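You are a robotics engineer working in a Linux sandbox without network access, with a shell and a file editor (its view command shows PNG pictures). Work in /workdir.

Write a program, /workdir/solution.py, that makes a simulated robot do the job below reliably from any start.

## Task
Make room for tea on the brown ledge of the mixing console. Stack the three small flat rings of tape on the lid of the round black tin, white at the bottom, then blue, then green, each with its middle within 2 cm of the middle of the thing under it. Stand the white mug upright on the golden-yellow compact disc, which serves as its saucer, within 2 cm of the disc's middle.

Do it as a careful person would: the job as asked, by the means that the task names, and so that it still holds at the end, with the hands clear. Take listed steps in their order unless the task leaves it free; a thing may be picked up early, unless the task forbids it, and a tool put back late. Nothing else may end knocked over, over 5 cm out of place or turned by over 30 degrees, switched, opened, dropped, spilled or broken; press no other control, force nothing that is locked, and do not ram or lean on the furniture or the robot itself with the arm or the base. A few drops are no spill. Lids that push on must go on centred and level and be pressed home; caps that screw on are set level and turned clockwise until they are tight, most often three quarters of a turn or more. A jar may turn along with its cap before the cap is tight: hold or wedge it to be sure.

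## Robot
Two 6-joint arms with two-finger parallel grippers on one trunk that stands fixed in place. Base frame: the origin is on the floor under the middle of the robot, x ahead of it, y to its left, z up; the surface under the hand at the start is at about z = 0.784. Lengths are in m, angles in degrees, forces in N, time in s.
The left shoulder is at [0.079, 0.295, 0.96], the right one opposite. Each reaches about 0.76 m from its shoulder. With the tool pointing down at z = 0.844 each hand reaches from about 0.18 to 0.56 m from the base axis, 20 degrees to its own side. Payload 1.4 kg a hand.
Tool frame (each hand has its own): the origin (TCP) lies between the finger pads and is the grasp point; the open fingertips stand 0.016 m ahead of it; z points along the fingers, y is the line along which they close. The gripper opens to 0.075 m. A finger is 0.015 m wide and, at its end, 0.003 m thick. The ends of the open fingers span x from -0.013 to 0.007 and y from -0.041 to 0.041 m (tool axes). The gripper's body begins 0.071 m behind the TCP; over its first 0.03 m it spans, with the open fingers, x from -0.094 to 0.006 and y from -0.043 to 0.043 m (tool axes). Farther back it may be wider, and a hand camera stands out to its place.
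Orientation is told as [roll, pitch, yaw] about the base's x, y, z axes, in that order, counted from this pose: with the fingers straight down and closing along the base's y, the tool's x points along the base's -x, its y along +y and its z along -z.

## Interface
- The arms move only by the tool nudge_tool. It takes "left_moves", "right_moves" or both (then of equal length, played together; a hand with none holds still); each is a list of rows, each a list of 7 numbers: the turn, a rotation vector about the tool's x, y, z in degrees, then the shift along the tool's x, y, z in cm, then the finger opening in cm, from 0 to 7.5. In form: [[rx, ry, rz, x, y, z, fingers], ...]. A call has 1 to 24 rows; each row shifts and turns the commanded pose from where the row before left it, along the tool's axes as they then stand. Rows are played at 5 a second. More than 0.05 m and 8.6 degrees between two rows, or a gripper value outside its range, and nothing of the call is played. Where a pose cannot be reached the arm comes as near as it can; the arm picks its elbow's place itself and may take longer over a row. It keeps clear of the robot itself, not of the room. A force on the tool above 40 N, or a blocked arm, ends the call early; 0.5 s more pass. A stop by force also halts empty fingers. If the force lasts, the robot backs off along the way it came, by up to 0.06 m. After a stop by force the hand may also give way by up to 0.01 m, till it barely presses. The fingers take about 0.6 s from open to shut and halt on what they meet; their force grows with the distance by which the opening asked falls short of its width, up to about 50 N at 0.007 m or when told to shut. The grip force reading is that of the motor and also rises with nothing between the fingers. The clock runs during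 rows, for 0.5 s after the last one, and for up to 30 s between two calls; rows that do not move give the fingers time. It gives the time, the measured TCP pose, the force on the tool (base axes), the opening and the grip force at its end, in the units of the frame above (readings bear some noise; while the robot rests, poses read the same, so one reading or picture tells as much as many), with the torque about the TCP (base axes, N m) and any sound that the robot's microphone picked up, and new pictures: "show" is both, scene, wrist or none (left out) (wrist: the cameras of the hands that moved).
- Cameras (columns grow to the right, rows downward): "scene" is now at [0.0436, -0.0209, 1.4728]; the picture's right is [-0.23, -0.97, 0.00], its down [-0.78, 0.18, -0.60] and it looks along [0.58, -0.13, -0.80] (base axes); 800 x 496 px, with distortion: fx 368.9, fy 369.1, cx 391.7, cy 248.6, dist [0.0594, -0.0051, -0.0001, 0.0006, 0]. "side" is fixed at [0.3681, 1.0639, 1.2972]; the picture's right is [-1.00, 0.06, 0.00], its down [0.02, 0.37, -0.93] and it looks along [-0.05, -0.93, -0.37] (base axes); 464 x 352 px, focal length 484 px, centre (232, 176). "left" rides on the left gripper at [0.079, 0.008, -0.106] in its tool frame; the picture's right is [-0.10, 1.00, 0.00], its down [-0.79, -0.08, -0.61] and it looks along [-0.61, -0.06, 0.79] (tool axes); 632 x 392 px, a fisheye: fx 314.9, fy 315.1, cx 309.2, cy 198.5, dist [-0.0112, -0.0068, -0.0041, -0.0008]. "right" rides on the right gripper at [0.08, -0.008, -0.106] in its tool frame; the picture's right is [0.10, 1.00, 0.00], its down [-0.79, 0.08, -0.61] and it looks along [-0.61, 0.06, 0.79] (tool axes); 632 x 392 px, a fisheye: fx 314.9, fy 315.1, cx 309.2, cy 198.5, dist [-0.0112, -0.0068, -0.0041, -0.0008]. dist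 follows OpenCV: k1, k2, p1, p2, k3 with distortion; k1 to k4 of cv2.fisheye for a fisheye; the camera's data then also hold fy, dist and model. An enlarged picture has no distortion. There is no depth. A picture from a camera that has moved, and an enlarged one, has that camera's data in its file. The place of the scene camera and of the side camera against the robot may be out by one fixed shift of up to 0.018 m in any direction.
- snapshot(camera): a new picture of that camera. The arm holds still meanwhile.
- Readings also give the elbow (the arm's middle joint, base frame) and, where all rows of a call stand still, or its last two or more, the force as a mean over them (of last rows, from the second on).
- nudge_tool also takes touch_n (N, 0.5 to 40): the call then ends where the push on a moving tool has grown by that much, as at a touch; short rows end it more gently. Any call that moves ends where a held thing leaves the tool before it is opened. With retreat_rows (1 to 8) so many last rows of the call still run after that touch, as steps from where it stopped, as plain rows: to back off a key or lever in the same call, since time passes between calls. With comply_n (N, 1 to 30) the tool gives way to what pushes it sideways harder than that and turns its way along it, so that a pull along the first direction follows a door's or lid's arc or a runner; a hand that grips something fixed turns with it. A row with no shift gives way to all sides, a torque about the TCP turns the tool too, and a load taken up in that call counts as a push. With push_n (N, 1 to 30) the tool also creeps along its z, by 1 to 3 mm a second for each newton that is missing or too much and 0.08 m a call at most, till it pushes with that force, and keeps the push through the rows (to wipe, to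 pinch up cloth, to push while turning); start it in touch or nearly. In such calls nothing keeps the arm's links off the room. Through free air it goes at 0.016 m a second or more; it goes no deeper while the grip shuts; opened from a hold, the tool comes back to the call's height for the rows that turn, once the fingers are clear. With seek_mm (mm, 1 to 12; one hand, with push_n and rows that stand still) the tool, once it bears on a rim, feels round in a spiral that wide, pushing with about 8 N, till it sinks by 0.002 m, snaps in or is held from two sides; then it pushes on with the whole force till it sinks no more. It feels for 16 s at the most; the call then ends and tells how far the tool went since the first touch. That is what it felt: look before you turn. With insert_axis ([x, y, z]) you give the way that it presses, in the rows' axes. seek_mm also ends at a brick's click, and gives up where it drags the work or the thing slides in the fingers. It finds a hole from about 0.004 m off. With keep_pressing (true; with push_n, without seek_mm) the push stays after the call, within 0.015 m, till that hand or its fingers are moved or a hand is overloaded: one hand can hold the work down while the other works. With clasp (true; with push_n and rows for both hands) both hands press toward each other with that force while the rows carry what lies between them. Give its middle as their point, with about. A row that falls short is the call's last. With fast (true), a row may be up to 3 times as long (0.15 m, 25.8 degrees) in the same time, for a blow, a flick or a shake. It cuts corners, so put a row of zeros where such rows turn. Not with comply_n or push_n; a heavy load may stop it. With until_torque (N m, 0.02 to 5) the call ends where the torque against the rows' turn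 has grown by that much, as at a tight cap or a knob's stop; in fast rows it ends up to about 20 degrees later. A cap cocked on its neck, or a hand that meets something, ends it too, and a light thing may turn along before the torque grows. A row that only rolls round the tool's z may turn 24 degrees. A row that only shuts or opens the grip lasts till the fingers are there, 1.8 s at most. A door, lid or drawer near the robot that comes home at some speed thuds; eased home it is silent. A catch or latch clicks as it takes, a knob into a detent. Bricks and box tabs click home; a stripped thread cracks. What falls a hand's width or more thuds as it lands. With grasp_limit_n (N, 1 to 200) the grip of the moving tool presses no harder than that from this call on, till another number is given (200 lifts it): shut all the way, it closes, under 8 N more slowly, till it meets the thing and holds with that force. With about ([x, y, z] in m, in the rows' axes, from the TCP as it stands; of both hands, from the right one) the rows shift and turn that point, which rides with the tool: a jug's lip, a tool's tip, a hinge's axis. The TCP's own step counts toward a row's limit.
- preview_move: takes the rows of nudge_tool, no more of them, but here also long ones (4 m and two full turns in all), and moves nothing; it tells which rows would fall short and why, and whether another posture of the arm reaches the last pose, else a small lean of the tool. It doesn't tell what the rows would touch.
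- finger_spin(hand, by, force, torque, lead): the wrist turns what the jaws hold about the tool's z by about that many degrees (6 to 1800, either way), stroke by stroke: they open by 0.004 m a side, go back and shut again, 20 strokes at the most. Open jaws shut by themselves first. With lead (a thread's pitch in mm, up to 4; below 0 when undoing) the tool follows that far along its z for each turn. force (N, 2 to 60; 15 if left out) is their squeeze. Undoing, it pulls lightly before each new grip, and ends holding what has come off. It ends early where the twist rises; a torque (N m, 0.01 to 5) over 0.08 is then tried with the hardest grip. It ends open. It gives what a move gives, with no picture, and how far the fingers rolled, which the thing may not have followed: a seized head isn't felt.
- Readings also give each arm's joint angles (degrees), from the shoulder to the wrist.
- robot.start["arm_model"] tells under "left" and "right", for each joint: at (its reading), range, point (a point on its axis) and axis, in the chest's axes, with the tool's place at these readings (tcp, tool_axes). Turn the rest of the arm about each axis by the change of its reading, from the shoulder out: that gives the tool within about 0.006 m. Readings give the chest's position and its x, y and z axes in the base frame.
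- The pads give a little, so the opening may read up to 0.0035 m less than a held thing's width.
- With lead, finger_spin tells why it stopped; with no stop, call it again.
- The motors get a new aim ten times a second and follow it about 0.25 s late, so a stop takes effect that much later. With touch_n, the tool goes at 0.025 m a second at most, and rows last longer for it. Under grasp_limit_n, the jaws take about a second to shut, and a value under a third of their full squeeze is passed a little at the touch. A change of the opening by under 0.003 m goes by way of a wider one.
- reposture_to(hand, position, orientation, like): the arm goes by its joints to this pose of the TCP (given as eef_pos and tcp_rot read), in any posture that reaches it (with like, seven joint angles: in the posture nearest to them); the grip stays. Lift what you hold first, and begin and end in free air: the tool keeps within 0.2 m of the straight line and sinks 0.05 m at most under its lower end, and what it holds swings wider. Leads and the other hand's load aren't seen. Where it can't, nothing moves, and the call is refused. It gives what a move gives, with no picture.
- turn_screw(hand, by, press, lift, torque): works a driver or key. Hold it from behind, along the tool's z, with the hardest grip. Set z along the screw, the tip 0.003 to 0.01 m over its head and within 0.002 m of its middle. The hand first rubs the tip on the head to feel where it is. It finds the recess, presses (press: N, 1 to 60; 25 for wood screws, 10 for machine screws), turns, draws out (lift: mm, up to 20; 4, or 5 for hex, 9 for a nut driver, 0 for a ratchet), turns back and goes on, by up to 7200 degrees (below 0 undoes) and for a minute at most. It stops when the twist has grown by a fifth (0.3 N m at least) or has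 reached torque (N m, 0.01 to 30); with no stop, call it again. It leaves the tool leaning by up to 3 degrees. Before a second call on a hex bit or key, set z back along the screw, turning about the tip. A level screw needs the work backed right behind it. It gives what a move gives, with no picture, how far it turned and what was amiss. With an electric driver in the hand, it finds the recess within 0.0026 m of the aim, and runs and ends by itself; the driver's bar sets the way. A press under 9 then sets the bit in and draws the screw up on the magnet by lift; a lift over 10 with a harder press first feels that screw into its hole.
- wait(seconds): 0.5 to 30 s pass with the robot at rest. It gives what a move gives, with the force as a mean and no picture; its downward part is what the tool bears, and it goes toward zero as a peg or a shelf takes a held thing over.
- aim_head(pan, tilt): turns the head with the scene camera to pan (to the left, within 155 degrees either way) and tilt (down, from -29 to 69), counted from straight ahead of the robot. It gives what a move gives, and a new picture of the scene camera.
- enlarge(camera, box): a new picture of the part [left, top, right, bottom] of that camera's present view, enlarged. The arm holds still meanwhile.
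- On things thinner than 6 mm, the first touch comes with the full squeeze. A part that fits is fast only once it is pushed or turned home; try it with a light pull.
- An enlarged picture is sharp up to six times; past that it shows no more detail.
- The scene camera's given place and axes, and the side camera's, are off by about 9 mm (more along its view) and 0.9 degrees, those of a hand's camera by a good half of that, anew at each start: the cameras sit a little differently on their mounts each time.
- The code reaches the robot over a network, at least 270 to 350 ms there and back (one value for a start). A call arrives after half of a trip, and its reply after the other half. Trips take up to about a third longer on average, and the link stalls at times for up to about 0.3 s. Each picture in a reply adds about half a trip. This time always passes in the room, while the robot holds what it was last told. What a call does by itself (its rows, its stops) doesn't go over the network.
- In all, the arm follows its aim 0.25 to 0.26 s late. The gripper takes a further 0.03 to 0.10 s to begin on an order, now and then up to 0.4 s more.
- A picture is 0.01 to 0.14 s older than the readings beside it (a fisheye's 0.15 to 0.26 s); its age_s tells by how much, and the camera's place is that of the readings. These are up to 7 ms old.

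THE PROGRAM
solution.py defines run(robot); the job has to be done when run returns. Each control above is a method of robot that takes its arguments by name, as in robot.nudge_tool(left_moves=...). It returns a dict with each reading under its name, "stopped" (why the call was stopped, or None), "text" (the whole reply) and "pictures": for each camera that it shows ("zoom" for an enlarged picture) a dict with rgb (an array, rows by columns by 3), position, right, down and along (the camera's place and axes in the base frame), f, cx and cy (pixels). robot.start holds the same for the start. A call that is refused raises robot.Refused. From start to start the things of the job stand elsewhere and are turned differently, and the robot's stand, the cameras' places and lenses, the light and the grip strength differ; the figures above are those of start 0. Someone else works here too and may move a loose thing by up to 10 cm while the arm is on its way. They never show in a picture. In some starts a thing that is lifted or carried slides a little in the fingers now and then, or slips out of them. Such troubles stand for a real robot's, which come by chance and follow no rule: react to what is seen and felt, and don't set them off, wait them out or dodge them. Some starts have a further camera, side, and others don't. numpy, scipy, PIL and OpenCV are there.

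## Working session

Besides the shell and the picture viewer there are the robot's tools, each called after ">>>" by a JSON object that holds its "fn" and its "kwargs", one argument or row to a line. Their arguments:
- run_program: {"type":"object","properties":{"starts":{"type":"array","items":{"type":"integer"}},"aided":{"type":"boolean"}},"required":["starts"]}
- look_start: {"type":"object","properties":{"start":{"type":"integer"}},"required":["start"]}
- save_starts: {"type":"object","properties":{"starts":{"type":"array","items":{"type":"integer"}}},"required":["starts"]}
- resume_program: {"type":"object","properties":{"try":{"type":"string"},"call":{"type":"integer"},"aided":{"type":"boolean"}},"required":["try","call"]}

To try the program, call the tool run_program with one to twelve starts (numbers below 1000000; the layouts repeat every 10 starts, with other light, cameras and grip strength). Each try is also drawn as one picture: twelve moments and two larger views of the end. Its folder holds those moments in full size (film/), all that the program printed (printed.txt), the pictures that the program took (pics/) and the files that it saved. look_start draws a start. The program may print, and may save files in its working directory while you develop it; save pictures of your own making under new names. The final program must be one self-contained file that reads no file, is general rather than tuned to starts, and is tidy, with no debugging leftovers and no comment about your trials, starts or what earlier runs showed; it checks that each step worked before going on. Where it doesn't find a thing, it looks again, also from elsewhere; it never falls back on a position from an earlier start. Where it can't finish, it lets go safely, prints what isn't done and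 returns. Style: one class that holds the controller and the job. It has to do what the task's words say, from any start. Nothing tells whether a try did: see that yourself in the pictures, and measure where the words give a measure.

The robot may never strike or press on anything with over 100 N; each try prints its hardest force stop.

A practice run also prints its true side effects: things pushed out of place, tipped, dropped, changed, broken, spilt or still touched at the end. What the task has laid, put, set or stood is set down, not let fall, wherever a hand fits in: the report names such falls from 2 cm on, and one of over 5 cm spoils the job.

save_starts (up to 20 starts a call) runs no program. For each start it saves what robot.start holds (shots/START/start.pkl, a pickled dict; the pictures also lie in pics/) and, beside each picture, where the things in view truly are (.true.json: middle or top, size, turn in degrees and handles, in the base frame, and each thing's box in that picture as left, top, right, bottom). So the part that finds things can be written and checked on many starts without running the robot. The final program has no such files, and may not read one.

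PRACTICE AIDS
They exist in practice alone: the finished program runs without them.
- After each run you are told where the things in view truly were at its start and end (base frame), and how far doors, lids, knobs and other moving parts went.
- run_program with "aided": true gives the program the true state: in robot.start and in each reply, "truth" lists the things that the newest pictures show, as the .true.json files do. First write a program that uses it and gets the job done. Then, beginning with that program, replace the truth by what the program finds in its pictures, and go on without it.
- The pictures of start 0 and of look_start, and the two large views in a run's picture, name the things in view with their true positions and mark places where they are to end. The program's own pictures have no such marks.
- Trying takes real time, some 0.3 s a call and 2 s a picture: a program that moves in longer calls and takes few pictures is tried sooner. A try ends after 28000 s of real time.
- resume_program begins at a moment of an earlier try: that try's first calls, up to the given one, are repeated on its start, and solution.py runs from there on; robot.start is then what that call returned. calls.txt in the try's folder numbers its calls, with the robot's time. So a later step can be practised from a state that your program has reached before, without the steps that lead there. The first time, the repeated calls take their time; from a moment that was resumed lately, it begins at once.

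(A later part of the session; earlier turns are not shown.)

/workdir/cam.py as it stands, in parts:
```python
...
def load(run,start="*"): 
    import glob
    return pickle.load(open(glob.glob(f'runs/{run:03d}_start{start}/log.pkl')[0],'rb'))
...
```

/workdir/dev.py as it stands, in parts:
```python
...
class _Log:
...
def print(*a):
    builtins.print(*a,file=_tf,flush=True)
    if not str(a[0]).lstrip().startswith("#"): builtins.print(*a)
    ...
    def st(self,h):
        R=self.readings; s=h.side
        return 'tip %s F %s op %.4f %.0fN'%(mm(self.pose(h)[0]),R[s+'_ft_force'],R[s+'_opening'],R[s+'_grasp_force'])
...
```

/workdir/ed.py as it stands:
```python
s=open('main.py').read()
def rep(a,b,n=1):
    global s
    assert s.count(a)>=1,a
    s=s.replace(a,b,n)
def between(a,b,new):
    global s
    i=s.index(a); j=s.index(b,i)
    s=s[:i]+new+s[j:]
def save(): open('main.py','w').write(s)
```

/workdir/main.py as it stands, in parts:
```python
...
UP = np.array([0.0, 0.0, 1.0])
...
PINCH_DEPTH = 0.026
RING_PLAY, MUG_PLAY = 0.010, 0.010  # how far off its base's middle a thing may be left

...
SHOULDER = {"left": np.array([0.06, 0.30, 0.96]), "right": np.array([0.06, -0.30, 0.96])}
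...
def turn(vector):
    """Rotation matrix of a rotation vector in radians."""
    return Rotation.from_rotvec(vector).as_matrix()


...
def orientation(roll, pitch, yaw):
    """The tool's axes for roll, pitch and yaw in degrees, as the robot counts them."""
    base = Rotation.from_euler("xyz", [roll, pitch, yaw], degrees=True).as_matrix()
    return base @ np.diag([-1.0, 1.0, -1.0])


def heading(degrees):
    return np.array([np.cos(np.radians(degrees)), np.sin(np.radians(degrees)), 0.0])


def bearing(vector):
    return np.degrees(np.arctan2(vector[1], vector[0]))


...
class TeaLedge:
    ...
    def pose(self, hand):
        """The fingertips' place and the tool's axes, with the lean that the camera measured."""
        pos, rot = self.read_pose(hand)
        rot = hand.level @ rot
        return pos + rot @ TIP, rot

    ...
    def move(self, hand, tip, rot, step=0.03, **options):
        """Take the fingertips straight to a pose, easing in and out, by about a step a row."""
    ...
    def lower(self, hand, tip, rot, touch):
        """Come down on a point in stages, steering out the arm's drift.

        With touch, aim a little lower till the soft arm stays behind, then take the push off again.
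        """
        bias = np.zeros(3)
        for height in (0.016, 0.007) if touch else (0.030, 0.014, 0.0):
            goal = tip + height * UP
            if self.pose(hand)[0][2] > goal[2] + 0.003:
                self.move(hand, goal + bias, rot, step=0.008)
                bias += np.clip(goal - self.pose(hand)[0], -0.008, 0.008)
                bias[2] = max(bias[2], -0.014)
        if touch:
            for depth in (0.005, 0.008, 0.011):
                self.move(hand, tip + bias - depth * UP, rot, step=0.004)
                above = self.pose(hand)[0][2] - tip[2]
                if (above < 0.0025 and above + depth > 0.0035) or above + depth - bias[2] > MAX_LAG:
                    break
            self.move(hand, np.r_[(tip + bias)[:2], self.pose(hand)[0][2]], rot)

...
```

```bash
cd /workdir && cut -c1-175 runs/013_start5/trace.txt | grep -v "rise tip" | sed -n 1,112p
```

```text
#4 t276 survey {'mug': [508, -158, 786], 'tin': [419, -7, 786], 'blue': [426, -10, 816], 'disc': [427, -232, 786], 'green': [432, -92, 786]} stack ['blue'] handle -100.0 ledge
#4 t276 plan blue cost 0.1 left tilt 25 yaw -40 side 0 (1.0s)
#6 t291 find_mount [-5.8 -4.5 -1.7] [-0.1 -0.1  0.1] (0.7s)
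#6 t291 sight blue moved [ 6.2 -6.8  8.4] rel(f,l,z) [ 85.2 -14.  -92.7] level [-0.2  0.9] q 0.67 seen 1.00 (1.3s)
#7 t291 as_surveyed True (0.3s)
#7 t291 plan blue cost 0.1 left tilt 25 yaw -40 side 0 (0.5s)
#9 t297 sight blue moved [0.9 0.4 0.8] rel(f,l,z) [  3.7 -11.1 -31.9] level [-0.4  1. ] q 0.73 seen 1.00 (0.2s)
#15 t307 lower err [ 0.6 -0.6 -5.9] tip [431.  -15.4 819.3] F [-1.4, 2.5, -0.5] op 0.0683 0N (0.0s)
#16 t307 sight blue moved [ 0.3 -1.1  0.3] rel(f,l,z) [ 3.1 -0.5  6.1] level [-0.5  1.2] q 0.72 seen 1.00 (0.5s)
#18 t310 sight blue moved [1.5 2.9 0.7] rel(f,l,z) [  2.   -6.  -21.8] level [-0.4  0.9] q 0.72 seen 1.00 (0.2s)
#20 t314 lower err [3.4 1.1 4.4] tip [435.6 -11.9 832.6] F [1.2, -0.9, 1.0] op 0.0683 0N (0.0s)
#21 t314 sight blue moved [-1.8 -2.4 -0.7] rel(f,l,z) [ 1.3 -6.  -7.1] level [-0.5  1. ] q 0.71 seen 1.00 (0.2s)
#23 t317 sight blue moved [2.  2.3 0.7] rel(f,l,z) [  2.7  -6.  -21. ] level [-0.4  0.9] q 0.73 seen 1.00 (0.2s)
#25 t321 lower err [5.5 1.4 4.5] tip [437.8 -11.7 832.8] F [-0.2, 1.4, 1.8] op 0.0683 0N (0.0s)
#26 t321 sight blue moved [-2.4 -3.1 -0.9] rel(f,l,z) [-0.2 -8.5 -7.4] level [-0.6  1. ] q 0.73 seen 0.97 (0.3s)
Trouble: the fingers do not get round the blue ring.
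#31 t333 survey {'mug': [507, -158, 786], 'tin': [419, -7, 786], 'blue': [426, -11, 816], 'disc': [427, -232, 786], 'green': [432, -92, 786]} stack ['blue'] handle -100.0 ledg
#31 t333 plan blue cost 0.1 left tilt 25 yaw -40 side 0 (0.9s)
#33 t342 sight blue moved [0.1 0.4 0.4] rel(f,l,z) [ 75.5 -12.4 -91.6] level [-0.3  0.9] q 0.69 seen 1.00 (0.8s)
#33 t342 plan blue cost 0.1 left tilt 25 yaw -40 side 0 (0.5s)
#35 t346 sight blue moved [1.8 1.3 0.9] rel(f,l,z) [  3.4  -9.3 -31.6] level [-0.4  0.9] q 0.73 seen 1.00 (0.3s)
#41 t356 lower err [ 0.   0.2 -6.3] tip [431.3 -14.4 819.4] F [-3.8, 3.5, -0.7] op 0.0683 0N (0.0s)
#42 t356 sight blue moved [-0.9 -1.9 -0.2] rel(f,l,z) [ 3.6 -2.2  6.1] level [-0.5  1.2] q 0.70 seen 1.00 (0.4s)
#44 t359 sight blue moved [2.  2.3 0.5] rel(f,l,z) [  3.2  -6.  -22.6] level [-0.4  1. ] q 0.72 seen 1.00 (0.3s)
#46 t363 lower err [5.3 2.9 5.2] tip [437.7 -11.2 833.2] F [0.4, 1.1, 2.0] op 0.0683 0N (0.0s)
#47 t363 sight blue moved [-2.1 -2.3 -0.8] rel(f,l,z) [ 0.6 -8.8 -8. ] level [-0.6  1.1] q 0.71 seen 0.98 (0.2s)
#49 t366 sight blue moved [1.2 1.8 0.9] rel(f,l,z) [  3.1  -7.9 -21.9] level [-0.3  1. ] q 0.73 seen 1.00 (0.2s)
#51 t370 lower err [3.8 0.6 5.3] tip [435.3 -14.1 833.4] F [2.3, -1.0, 1.3] op 0.0683 0N (0.0s)
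#52 t370 sight blue moved [-1.4 -1.7 -0.9] rel(f,l,z) [ 0.5 -5.2 -8.2] level [-0.5  1. ] q 0.70 seen 1.00 (0.3s)
Trouble: the fingers do not get round the blue ring.
#57 t382 survey {'mug': [506, -158, 786], 'tin': [419, -7, 786], 'blue': [425, -12, 816], 'disc': [427, -232, 786], 'green': [432, -92, 786]} stack ['blue'] handle -95.0 ledge
#57 t382 plan blue cost 0.8 right tilt 30 yaw 38 side 0 (0.9s)
#60 t394 find_mount [2.8 3.3 1.9] [ 0.2 -0.1 -0.1] (0.6s)
#60 t394 sight blue moved [-0.4  8.4  5.2] rel(f,l,z) [ 80.9   7.3 -89.2] level [-0.9  2.4] q 0.71 seen 1.00 (1.2s)
#61 t394 as_surveyed True (0.2s)
#61 t394 plan blue cost 1.0 right tilt 30 yaw 38 side 0 (0.3s)
#63 t399 sight blue moved [-2.2  3.   1.2] rel(f,l,z) [  3.5   6.3 -32.5] level [-1.1  2.5] q 0.72 seen 1.00 (0.3s)
#69 t409 lower err [ 0.1  1.  -7.1] tip [426.9  -7.5 824.1] F [-2.0, -1.2, -0.8] op 0.0679 0N (0.0s)
#70 t409 sight blue moved [0.  0.3 0.3] rel(f,l,z) [ 2.5 -0.4  7.4] level [-1.1  2.4] q 0.75 seen 1.00 (0.4s)
#72 t412 sight blue moved [ 0.5 -1.2  0.2] rel(f,l,z) [  5.2  -0.8 -23. ] level [-1.1  2.4] q 0.71 seen 1.00 (0.3s)
#74 t416 lower err [ 0.3 -0.2  3. ] tip [427.6  -9.6 836.7] F [-0.5, -1.1, 2.9] op 0.0679 0N (0.0s)
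#75 t416 sight blue moved [ 0.4 -0.8 -0.8] rel(f,l,z) [ 2.7 -0.5 -5.8] level [-1.1  2.4] q 0.71 seen 1.00 (0.3s)
#77 t418 sight blue moved [ 0.2 -0.1  0.8] rel(f,l,z) [  6.4  -0.  -23. ] level [-1.1  2.4] q 0.72 seen 1.00 (0.3s)
#79 t422 lower err [0.9 1.1 2.4] tip [428.8  -9.2 836.1] F [-0.4, -0.4, 3.0] op 0.0679 0N (0.0s)
#80 t422 sight blue moved [-0.3  0.5 -0.7] rel(f,l,z) [ 1.7  0.2 -5.1] level [-1.1  2.4] q 0.72 seen 1.00 (0.5s)
#81 t426 set_fingers tip [428.3  -9.7 835.2] F [-1.5, 0.5, 2.6] op 0.0503 24N (0.0s)
#81 t426 route [[485.0, 86.0, 849.0]] (0.4s)
#89 t441 lower err [-0.7 -0.3 -4.3] tip [484.   85.8 800.9] F [2.3, 1.3, -1.1] op 0.0503 24N (0.0s)
#90 t442 set_fingers tip [484.   85.6 800.6] F [0.6, 0.0, -0.3] op 0.0644 0N (0.0s)
#95 t454 survey {'mug': [506, -158, 786], 'tin': [419, -7, 786], 'white': [417, -11, 816], 'disc': [427, -232, 786], 'blue': [480, 78, 786], 'green': [432, -92, 786]} stack ['
#95 t454 plan blue cost 1.1 right tilt 30 yaw 32 side 0 (0.9s)
#98 t467 sight blue moved [ 2.2  2.7 -5.2] rel(f,l,z) [  80.7    4.2 -123.2] level [-1.2  2.4] q 0.75 seen 1.00 (0.8s)
#99 t467 as_surveyed True (0.1s)
#99 t467 plan blue cost 1.2 right tilt 30 yaw 32 side 0 (0.4s)
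#101 t471 sight blue moved [ 1.1 -0.3  0.3] rel(f,l,z) [  5.9  -0.9 -34.1] level [-1.4  2.4] q 0.75 seen 1.00 (0.3s)
#105 t479 lower err [ 0.2 -0.5  0.2] tip [485.4  81.9 796.3] F [2.2, 3.3, -1.6] op 0.0683 0N (0.0s)
#106 t479 sight blue moved [-0.1  0.6  0.2] rel(f,l,z) [ 3.3  1.1 -0. ] level [-1.4  2.3] q 0.73 seen 0.85 (0.3s)
#107 t482 set_fingers tip [484.8  82.1 795.9] F [-0.5, -0.7, 0.4] op 0.0503 23N (0.0s)
#107 t482 route [[424.0, -3.0, 857.0]] (0.4s)
#110 t488 sight_load      load (f,l,z) [ 4.  -0.2  0.2] lean(f,l) 0.9 0.2 q 0.77 seen 0.85 (0.4s)
#110 t488 sight tin moved [ 1.6 -3.4 -2.4] rel(f,l,z) [  4.9  -4.2 -58. ] level [-1.4  2.7] q 0.69 seen 0.84 (0.8s)
#112 t490 sight_load      load (f,l,z) [ 4.3 -0.1  0. ] lean(f,l) 1.2 0.0 q 0.76 seen 0.85 (0.5s)
#112 t490 sight tin moved [ 0.3  0.2 -0.2] rel(f,l,z) [  6.4  -0.9 -55.8] level [-1.4  2.7] q 0.69 seen 0.83 (0.8s)
#115 t497 lower err [1.4 1.4 0.9] tip [426.8  -5.1 831.4] F [-1.1, 0.3, -1.5] op 0.0503 24N (0.0s)
#116 t497 sight_load      load (f,l,z) [ 4.2 -0.1  0.4] lean(f,l) -0.7 -0.1 q 0.75 seen 0.84 (0.4s)
#116 t497 sight tin moved [-0.4  0.1  0.1] rel(f,l,z) [  2.2   0.1 -37.7] level [-1.4  2.7] q 0.70 seen 0.79 (0.7s)
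#117 t500 set_fingers tip [423.3  -8.8 829.8] F [-1.1, -0.8, -0.8] op 0.0644 0N (0.0s)
#122 t511 survey {'mug': [506, -158, 786], 'tin': [419, -7, 786], 'blue': [421, -6, 823], 'disc': [427, -232, 786], 'green': [432, -92, 786]} stack ['white', 'blue'] handle -9
#122 t511 plan green cost 10.0 left tilt 25 yaw -46 side 0 (0.9s)
#124 t521 sight green moved [ 5.2 -2.8 -5.8] rel(f,l,z) [  80.7  -12.3 -129.1] level [-0.4  1.1] q 0.72 seen 0.80 (0.7s)
#125 t521 as_surveyed True (0.2s)
#125 t521 plan green cost 10.0 left tilt 25 yaw -46 side 0 (0.4s)
#127 t526 sight green moved [2.1 1.  0.8] rel(f,l,z) [  3.1 -10.7 -33.7] level [-0.3  1.2] q 0.72 seen 0.77 (0.3s)
#131 t533 lower err [2.7 1.1 1.5] tip [446.3 -97.  791.3] F [3.3, -1.2, 0.9] op 0.0683 0N (0.0s)
#132 t533 sight green moved [-1.5 -1.8  0.4] rel(f,l,z) [ 2.2 -5.  -1.1] level [-0.4  1.2] q 0.73 seen 0.65 (0.3s)
#133 t536 set_fingers tip [444.7 -98.5 791.3] F [1.9, -0.2, 0.0] op 0.0503 23N (0.0s)
#133 t536 route [[433.0, -14.0, 859.0]] (0.4s)
#136 t542 sight_load      load (f,l,z) [ 3.2  0.2 -1.6] lean(f,l) 0.4 -0.0 q 0.68 seen 0.86 (0.5s)
#136 t542 sight tin moved [ 1.   4.3 -2.8] rel(f,l,z) [  1.3 -10.7 -66.5] level [0.3 1.3] q 0.70 seen 0.86 (0.9s)
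#138 t544 sight_load      load (f,l,z) [ 2.7 -0.  -1.7] lean(f,l) 1.2 -0.2 q 0.68 seen 0.86 (0.4s)
#138 t544 sight tin moved [-0.1 -0.3 -0.3] rel(f,l,z) [  7.8  -9.2 -63.8] level [0.6 1.4] q 0.70 seen 0.84 (0.7s)
#141 t551 lower err [4.  0.2 1.3] tip [435.2 -10.5 833.9] F [-0.6, 2.7, -1.2] op 0.0503 23N (0.0s)
#142 t551 sight_load      load (f,l,z) [ 2.6 -0.1 -1. ] lean(f,l) 0.0 -0.8 q 0.71 seen 0.85 (0.3s)
#142 t551 sight tin moved [-1.8 -2.3  0.2] rel(f,l,z) [  3.1  -6.3 -46.7] level [0.4 1.4] q 0.71 seen 0.80 (0.5s)
#144 t554 sight_load      load (f,l,z) [ 3.1  0.1 -1.4] lean(f,l) 0.9 0.1 q 0.66 seen 0.86 (0.4s)
#144 t554 sight tin moved [2.1 2.2 0.2] rel(f,l,z) [  7.   -5.5 -59.6] level [0.5 1.3] q 0.72 seen 0.83 (0.7s)
#147 t561 lower err [4.8 1.5 1.6] tip [436.1  -9.  834.3] F [2.7, -1.7, 0.4] op 0.0503 22N (0.0s)
#148 t561 sight_load      load (f,l,z) [ 2.7  0.1 -1.5] lean(f,l) 0.0 -0.9 q 0.69 seen 0.86 (0.2s)
#148 t561 sight tin moved [-1.8 -2.3 -0.3] rel(f,l,z) [  4.4  -7.4 -47.3] level [0.4 1.3] q 0.71 seen 0.82 (0.4s)
#150 t563 sight_load      load (f,l,z) [ 3.1 -0.  -1.6] lean(f,l) 1.0 -0.0 q 0.67 seen 0.86 (0.3s)
#150 t563 sight tin moved [1.7 2.3 0.2] rel(f,l,z) [  6.7  -6.1 -60.2] level [0.5 1.3] q 0.71 seen 0.83 (0.6s)
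#153 t570 lower err [5.6 2.1 1.2] tip [436.8  -8.3 834. ] F [-1.0, 1.9, -1.0] op 0.0503 23N (0.0s)
#154 t570 sight_load      load (f,l,z) [ 3.  -0.3 -1.3] lean(f,l) -0.2 -1.0 q 0.71 seen 0.86 (0.4s)
#154 t570 sight tin moved [-2.2 -2.5 -0.2] rel(f,l,z) [  4.9  -8.9 -47. ] level [0.4 1.3] q 0.70 seen 0.82 (0.7s)
#154 t570 route [[412.0, -125.0, 845.0]] (0.4s)
#160 t584 lower err [ 2.5 -0.7  1.2] tip [ 414.  -125.4  792.7] F [0.9, 0.0, 0.5] op 0.0503 23N (0.0s)
#161 t585 set_fingers tip [ 413.5 -125.2  792.5] F [2.3, -2.3, 0.0] op 0.0644 0N (0.0s)
Trouble: the green ring does not come to rest on the tin.
#166 t597 survey {'mug': [506, -158, 786], 'tin': [419, -7, 786], 'blue': [419, -7, 823], 'disc': [427, -232, 786], 'green': [405, -116, 786]} stack ['white', 'blue'] handle -
#166 t597 plan green cost 3.1 right tilt 30 yaw -12 side 0 (0.8s)
#169 t609 sight green moved [ 1.  -4.8 -3.2] rel(f,l,z) [  76.5   -2.8 -128.6] level [-0.8  2.2] q 0.69 seen 1.00 (0.6s)
#170 t609 as_surveyed True (0.3s)
#170 t609 plan green cost 3.1 right tilt 30 yaw -12 side 0 (0.4s)
#172 t614 sight green moved [ 2.2 -1.9 -0.5] rel(f,l,z) [  6.5  -0.5 -34.8] level [-0.4  2.2] q 0.70 seen 1.00 (0.2s)
#176 t621 lower err [-0.1 -0.4 -0.3] tip [ 412.5 -116.1  792.3] F [0.3, 1.0, -1.5] op 0.0683 0N (0.0s)
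#177 t621 sight green moved [-0.3  0.2 -0. ] rel(f,l,z) [2.7 0.5 0.3] level [-0.3  2.2] q 0.68 seen 1.00 (0.3s)
#178 t624 set_fingers tip [ 411.5 -117.1  792.4] F [2.4, 2.1, 0.3] op 0.0507 24N (0.0s)
#178 t624 route [[428.0, -11.0, 860.0]] (0.4s)
#181 t630 sight_load      load (f,l,z) [4.1 1.6 0.3] lean(f,l) -0.3 -0.1 q 0.74 seen 0.89 (0.5s)
#181 t630 sight tin moved [-2.5  5.   0.1] rel(f,l,z) [  6.9  11.  -70.7] level [-1.3  2.8] q 0.68 seen 0.87 (1.0s)
#183 t633 sight_load      load (f,l,z) [ 4.  -0.2 -0.1] lean(f,l) 0.3 0.3 q 0.77 seen 0.86 (0.6s)
#183 t633 sight tin moved [-0.2  0.2  0.1] rel(f,l,z) [  4.8   5.2 -71.4] level [-1.5  2.9] q 0.67 seen 0.87 (0.9s)
```

```bash
cd /workdir && cat > /tmp/t_band.py <<'EOF'
import sys,numpy as np
sys.path.insert(0,'/workdir')
from cam import load
import main as M
res={'left':[],'right':[]}
for run,starts in ((9,'0 3 5 7 9'.split()),(8,'1 4 6 12'.split())):
  for s in starts:
    L=load(run,s); st=L[0][2]
    aim={h:(np.array(st[h+'_eef_pos']),M.orientation(*st[h+'_tcp_rot'])) for h in res}
    for k,a,o in L[1:]:
        if k!='nudge_tool': continue
        for h in res:
            if h+'_moves' in a:
                p,R=aim[h]
                for r in a[h+'_moves']:
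                    p=p+R@np.array(r[3:6])/100; R=R@M.turn(np.radians(r[:3]))
                aim[h]=(p,R); q=np.array(o[h+'_eef_pos'])
                if q[2]<0.88:
                    out=M.heading(M.bearing(q-M.SHOULDER[h])); d=(q-p)*1000
                    res[h].append([d@out,d@np.cross(M.UP,out),d[2]])
    print(run,s,{h:np.percentile(np.array(v)[:,1],[0,5,95,100]).round(1).tolist() for h,v in res.items() if v},{h:np.percentile(np.array(v)[:,0],[0,100]).round(1).tolist() for h,v in res.items() if v}); res={'left':[],'right':[]}
EOF
python /tmp/t_band.py
```

```text
9 0 {'left': [-3.8, -3.3, 0.9, 1.4], 'right': [-0.5, -0.4, 1.6, 1.7]} {'left': [-4.8, 11.6], 'right': [-12.2, 1.7]}
9 3 {'left': [-4.1, -3.3, 0.7, 2.4], 'right': [2.2, 2.5, 5.0, 5.1]} {'left': [-5.0, 3.8], 'right': [-10.2, 1.1]}
9 5 {'left': [-3.1, -1.1, 3.9, 4.7]} {'left': [-7.0, 4.0]}
9 7 {'left': [-1.4, -1.2, 2.9, 3.3]} {'left': [-4.5, 9.1]}
9 9 {'left': [-1.8, -0.5, 2.7, 4.0]} {'left': [-5.9, 2.8]}
8 1 {'left': [-3.7, -3.2, 1.9, 2.0], 'right': [-1.2, -0.8, 2.4, 2.4]} {'left': [-4.9, 4.3], 'right': [-11.1, 1.8]}
8 4 {'left': [-1.8, -1.0, 2.0, 3.4], 'right': [-1.6, -1.0, 2.9, 3.2]} {'left': [-4.6, 5.7], 'right': [-7.0, 4.3]}
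8 6 {'left': [-2.7, -2.7, 1.6, 2.2], 'right': [-3.1, -2.5, 0.5, 1.2]} {'left': [-4.5, 3.2], 'right': [-4.2, 3.7]}
8 12 {'left': [-2.4, -2.1, 1.3, 2.4], 'right': [-1.2, -1.2, -1.1, -1.1]} {'left': [-5.1, 3.9], 'right': [1.4, 1.4]}
```

```bash
cd /workdir && cat > /tmp/e6.py <<'EOF'
from ed import *
between('        bias = np.zeros(3)\n','        if touch:\n            for depth','''        bias, last = np.zeros(3), 0.007 if touch else 0.0
        for height in (0.030, 0.016, last, last, last, last):
            goal = tip + height * UP
            error = goal - self.pose(hand)[0]
            if error[2] < -0.003 or (height == last and np.linalg.norm(error[:2 if touch else 3]) > 0.0025):
                self.move(hand, goal + bias, rot, step=0.008)
                bias = np.clip(bias + np.clip(goal - self.pose(hand)[0], -0.008, 0.008), -0.014, 0.014)
''')
rep("RING_PLAY, MUG_PLAY = 0.010, 0.010","RING_PLAY, MUG_PLAY = 0.009, 0.010")
save()
EOF
PYTHONPATH=. python /tmp/e6.py; sed -n '/def lower/,/def rise/p' main.py; cat main.py dev.py > solution.py
```

```text
    def lower(self, hand, tip, rot, touch):
        """Come down on a point in stages, steering out the arm's drift.

        With touch, aim a little lower till the soft arm stays behind, then take the push off again.
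        """
        bias, last = np.zeros(3), 0.007 if touch else 0.0
        for height in (0.030, 0.016, last, last, last, last):
            goal = tip + height * UP
            error = goal - self.pose(hand)[0]
            if error[2] < -0.003 or (height == last and np.linalg.norm(error[:2 if touch else 3]) > 0.0025):
                self.move(hand, goal + bias, rot, step=0.008)
                bias = np.clip(bias + np.clip(goal - self.pose(hand)[0], -0.008, 0.008), -0.014, 0.014)
        if touch:
            for depth in (0.005, 0.008, 0.011):
                self.move(hand, tip + bias - depth * UP, rot, step=0.004)
                above = self.pose(hand)[0][2] - tip[2]
                if (above < 0.0025 and above + depth > 0.0035) or above + depth - bias[2] > MAX_LAG:
                    break
            self.move(hand, np.r_[(tip + bias)[:2], self.pose(hand)[0][2]], rot)

    def rise(self, hand, height):
```

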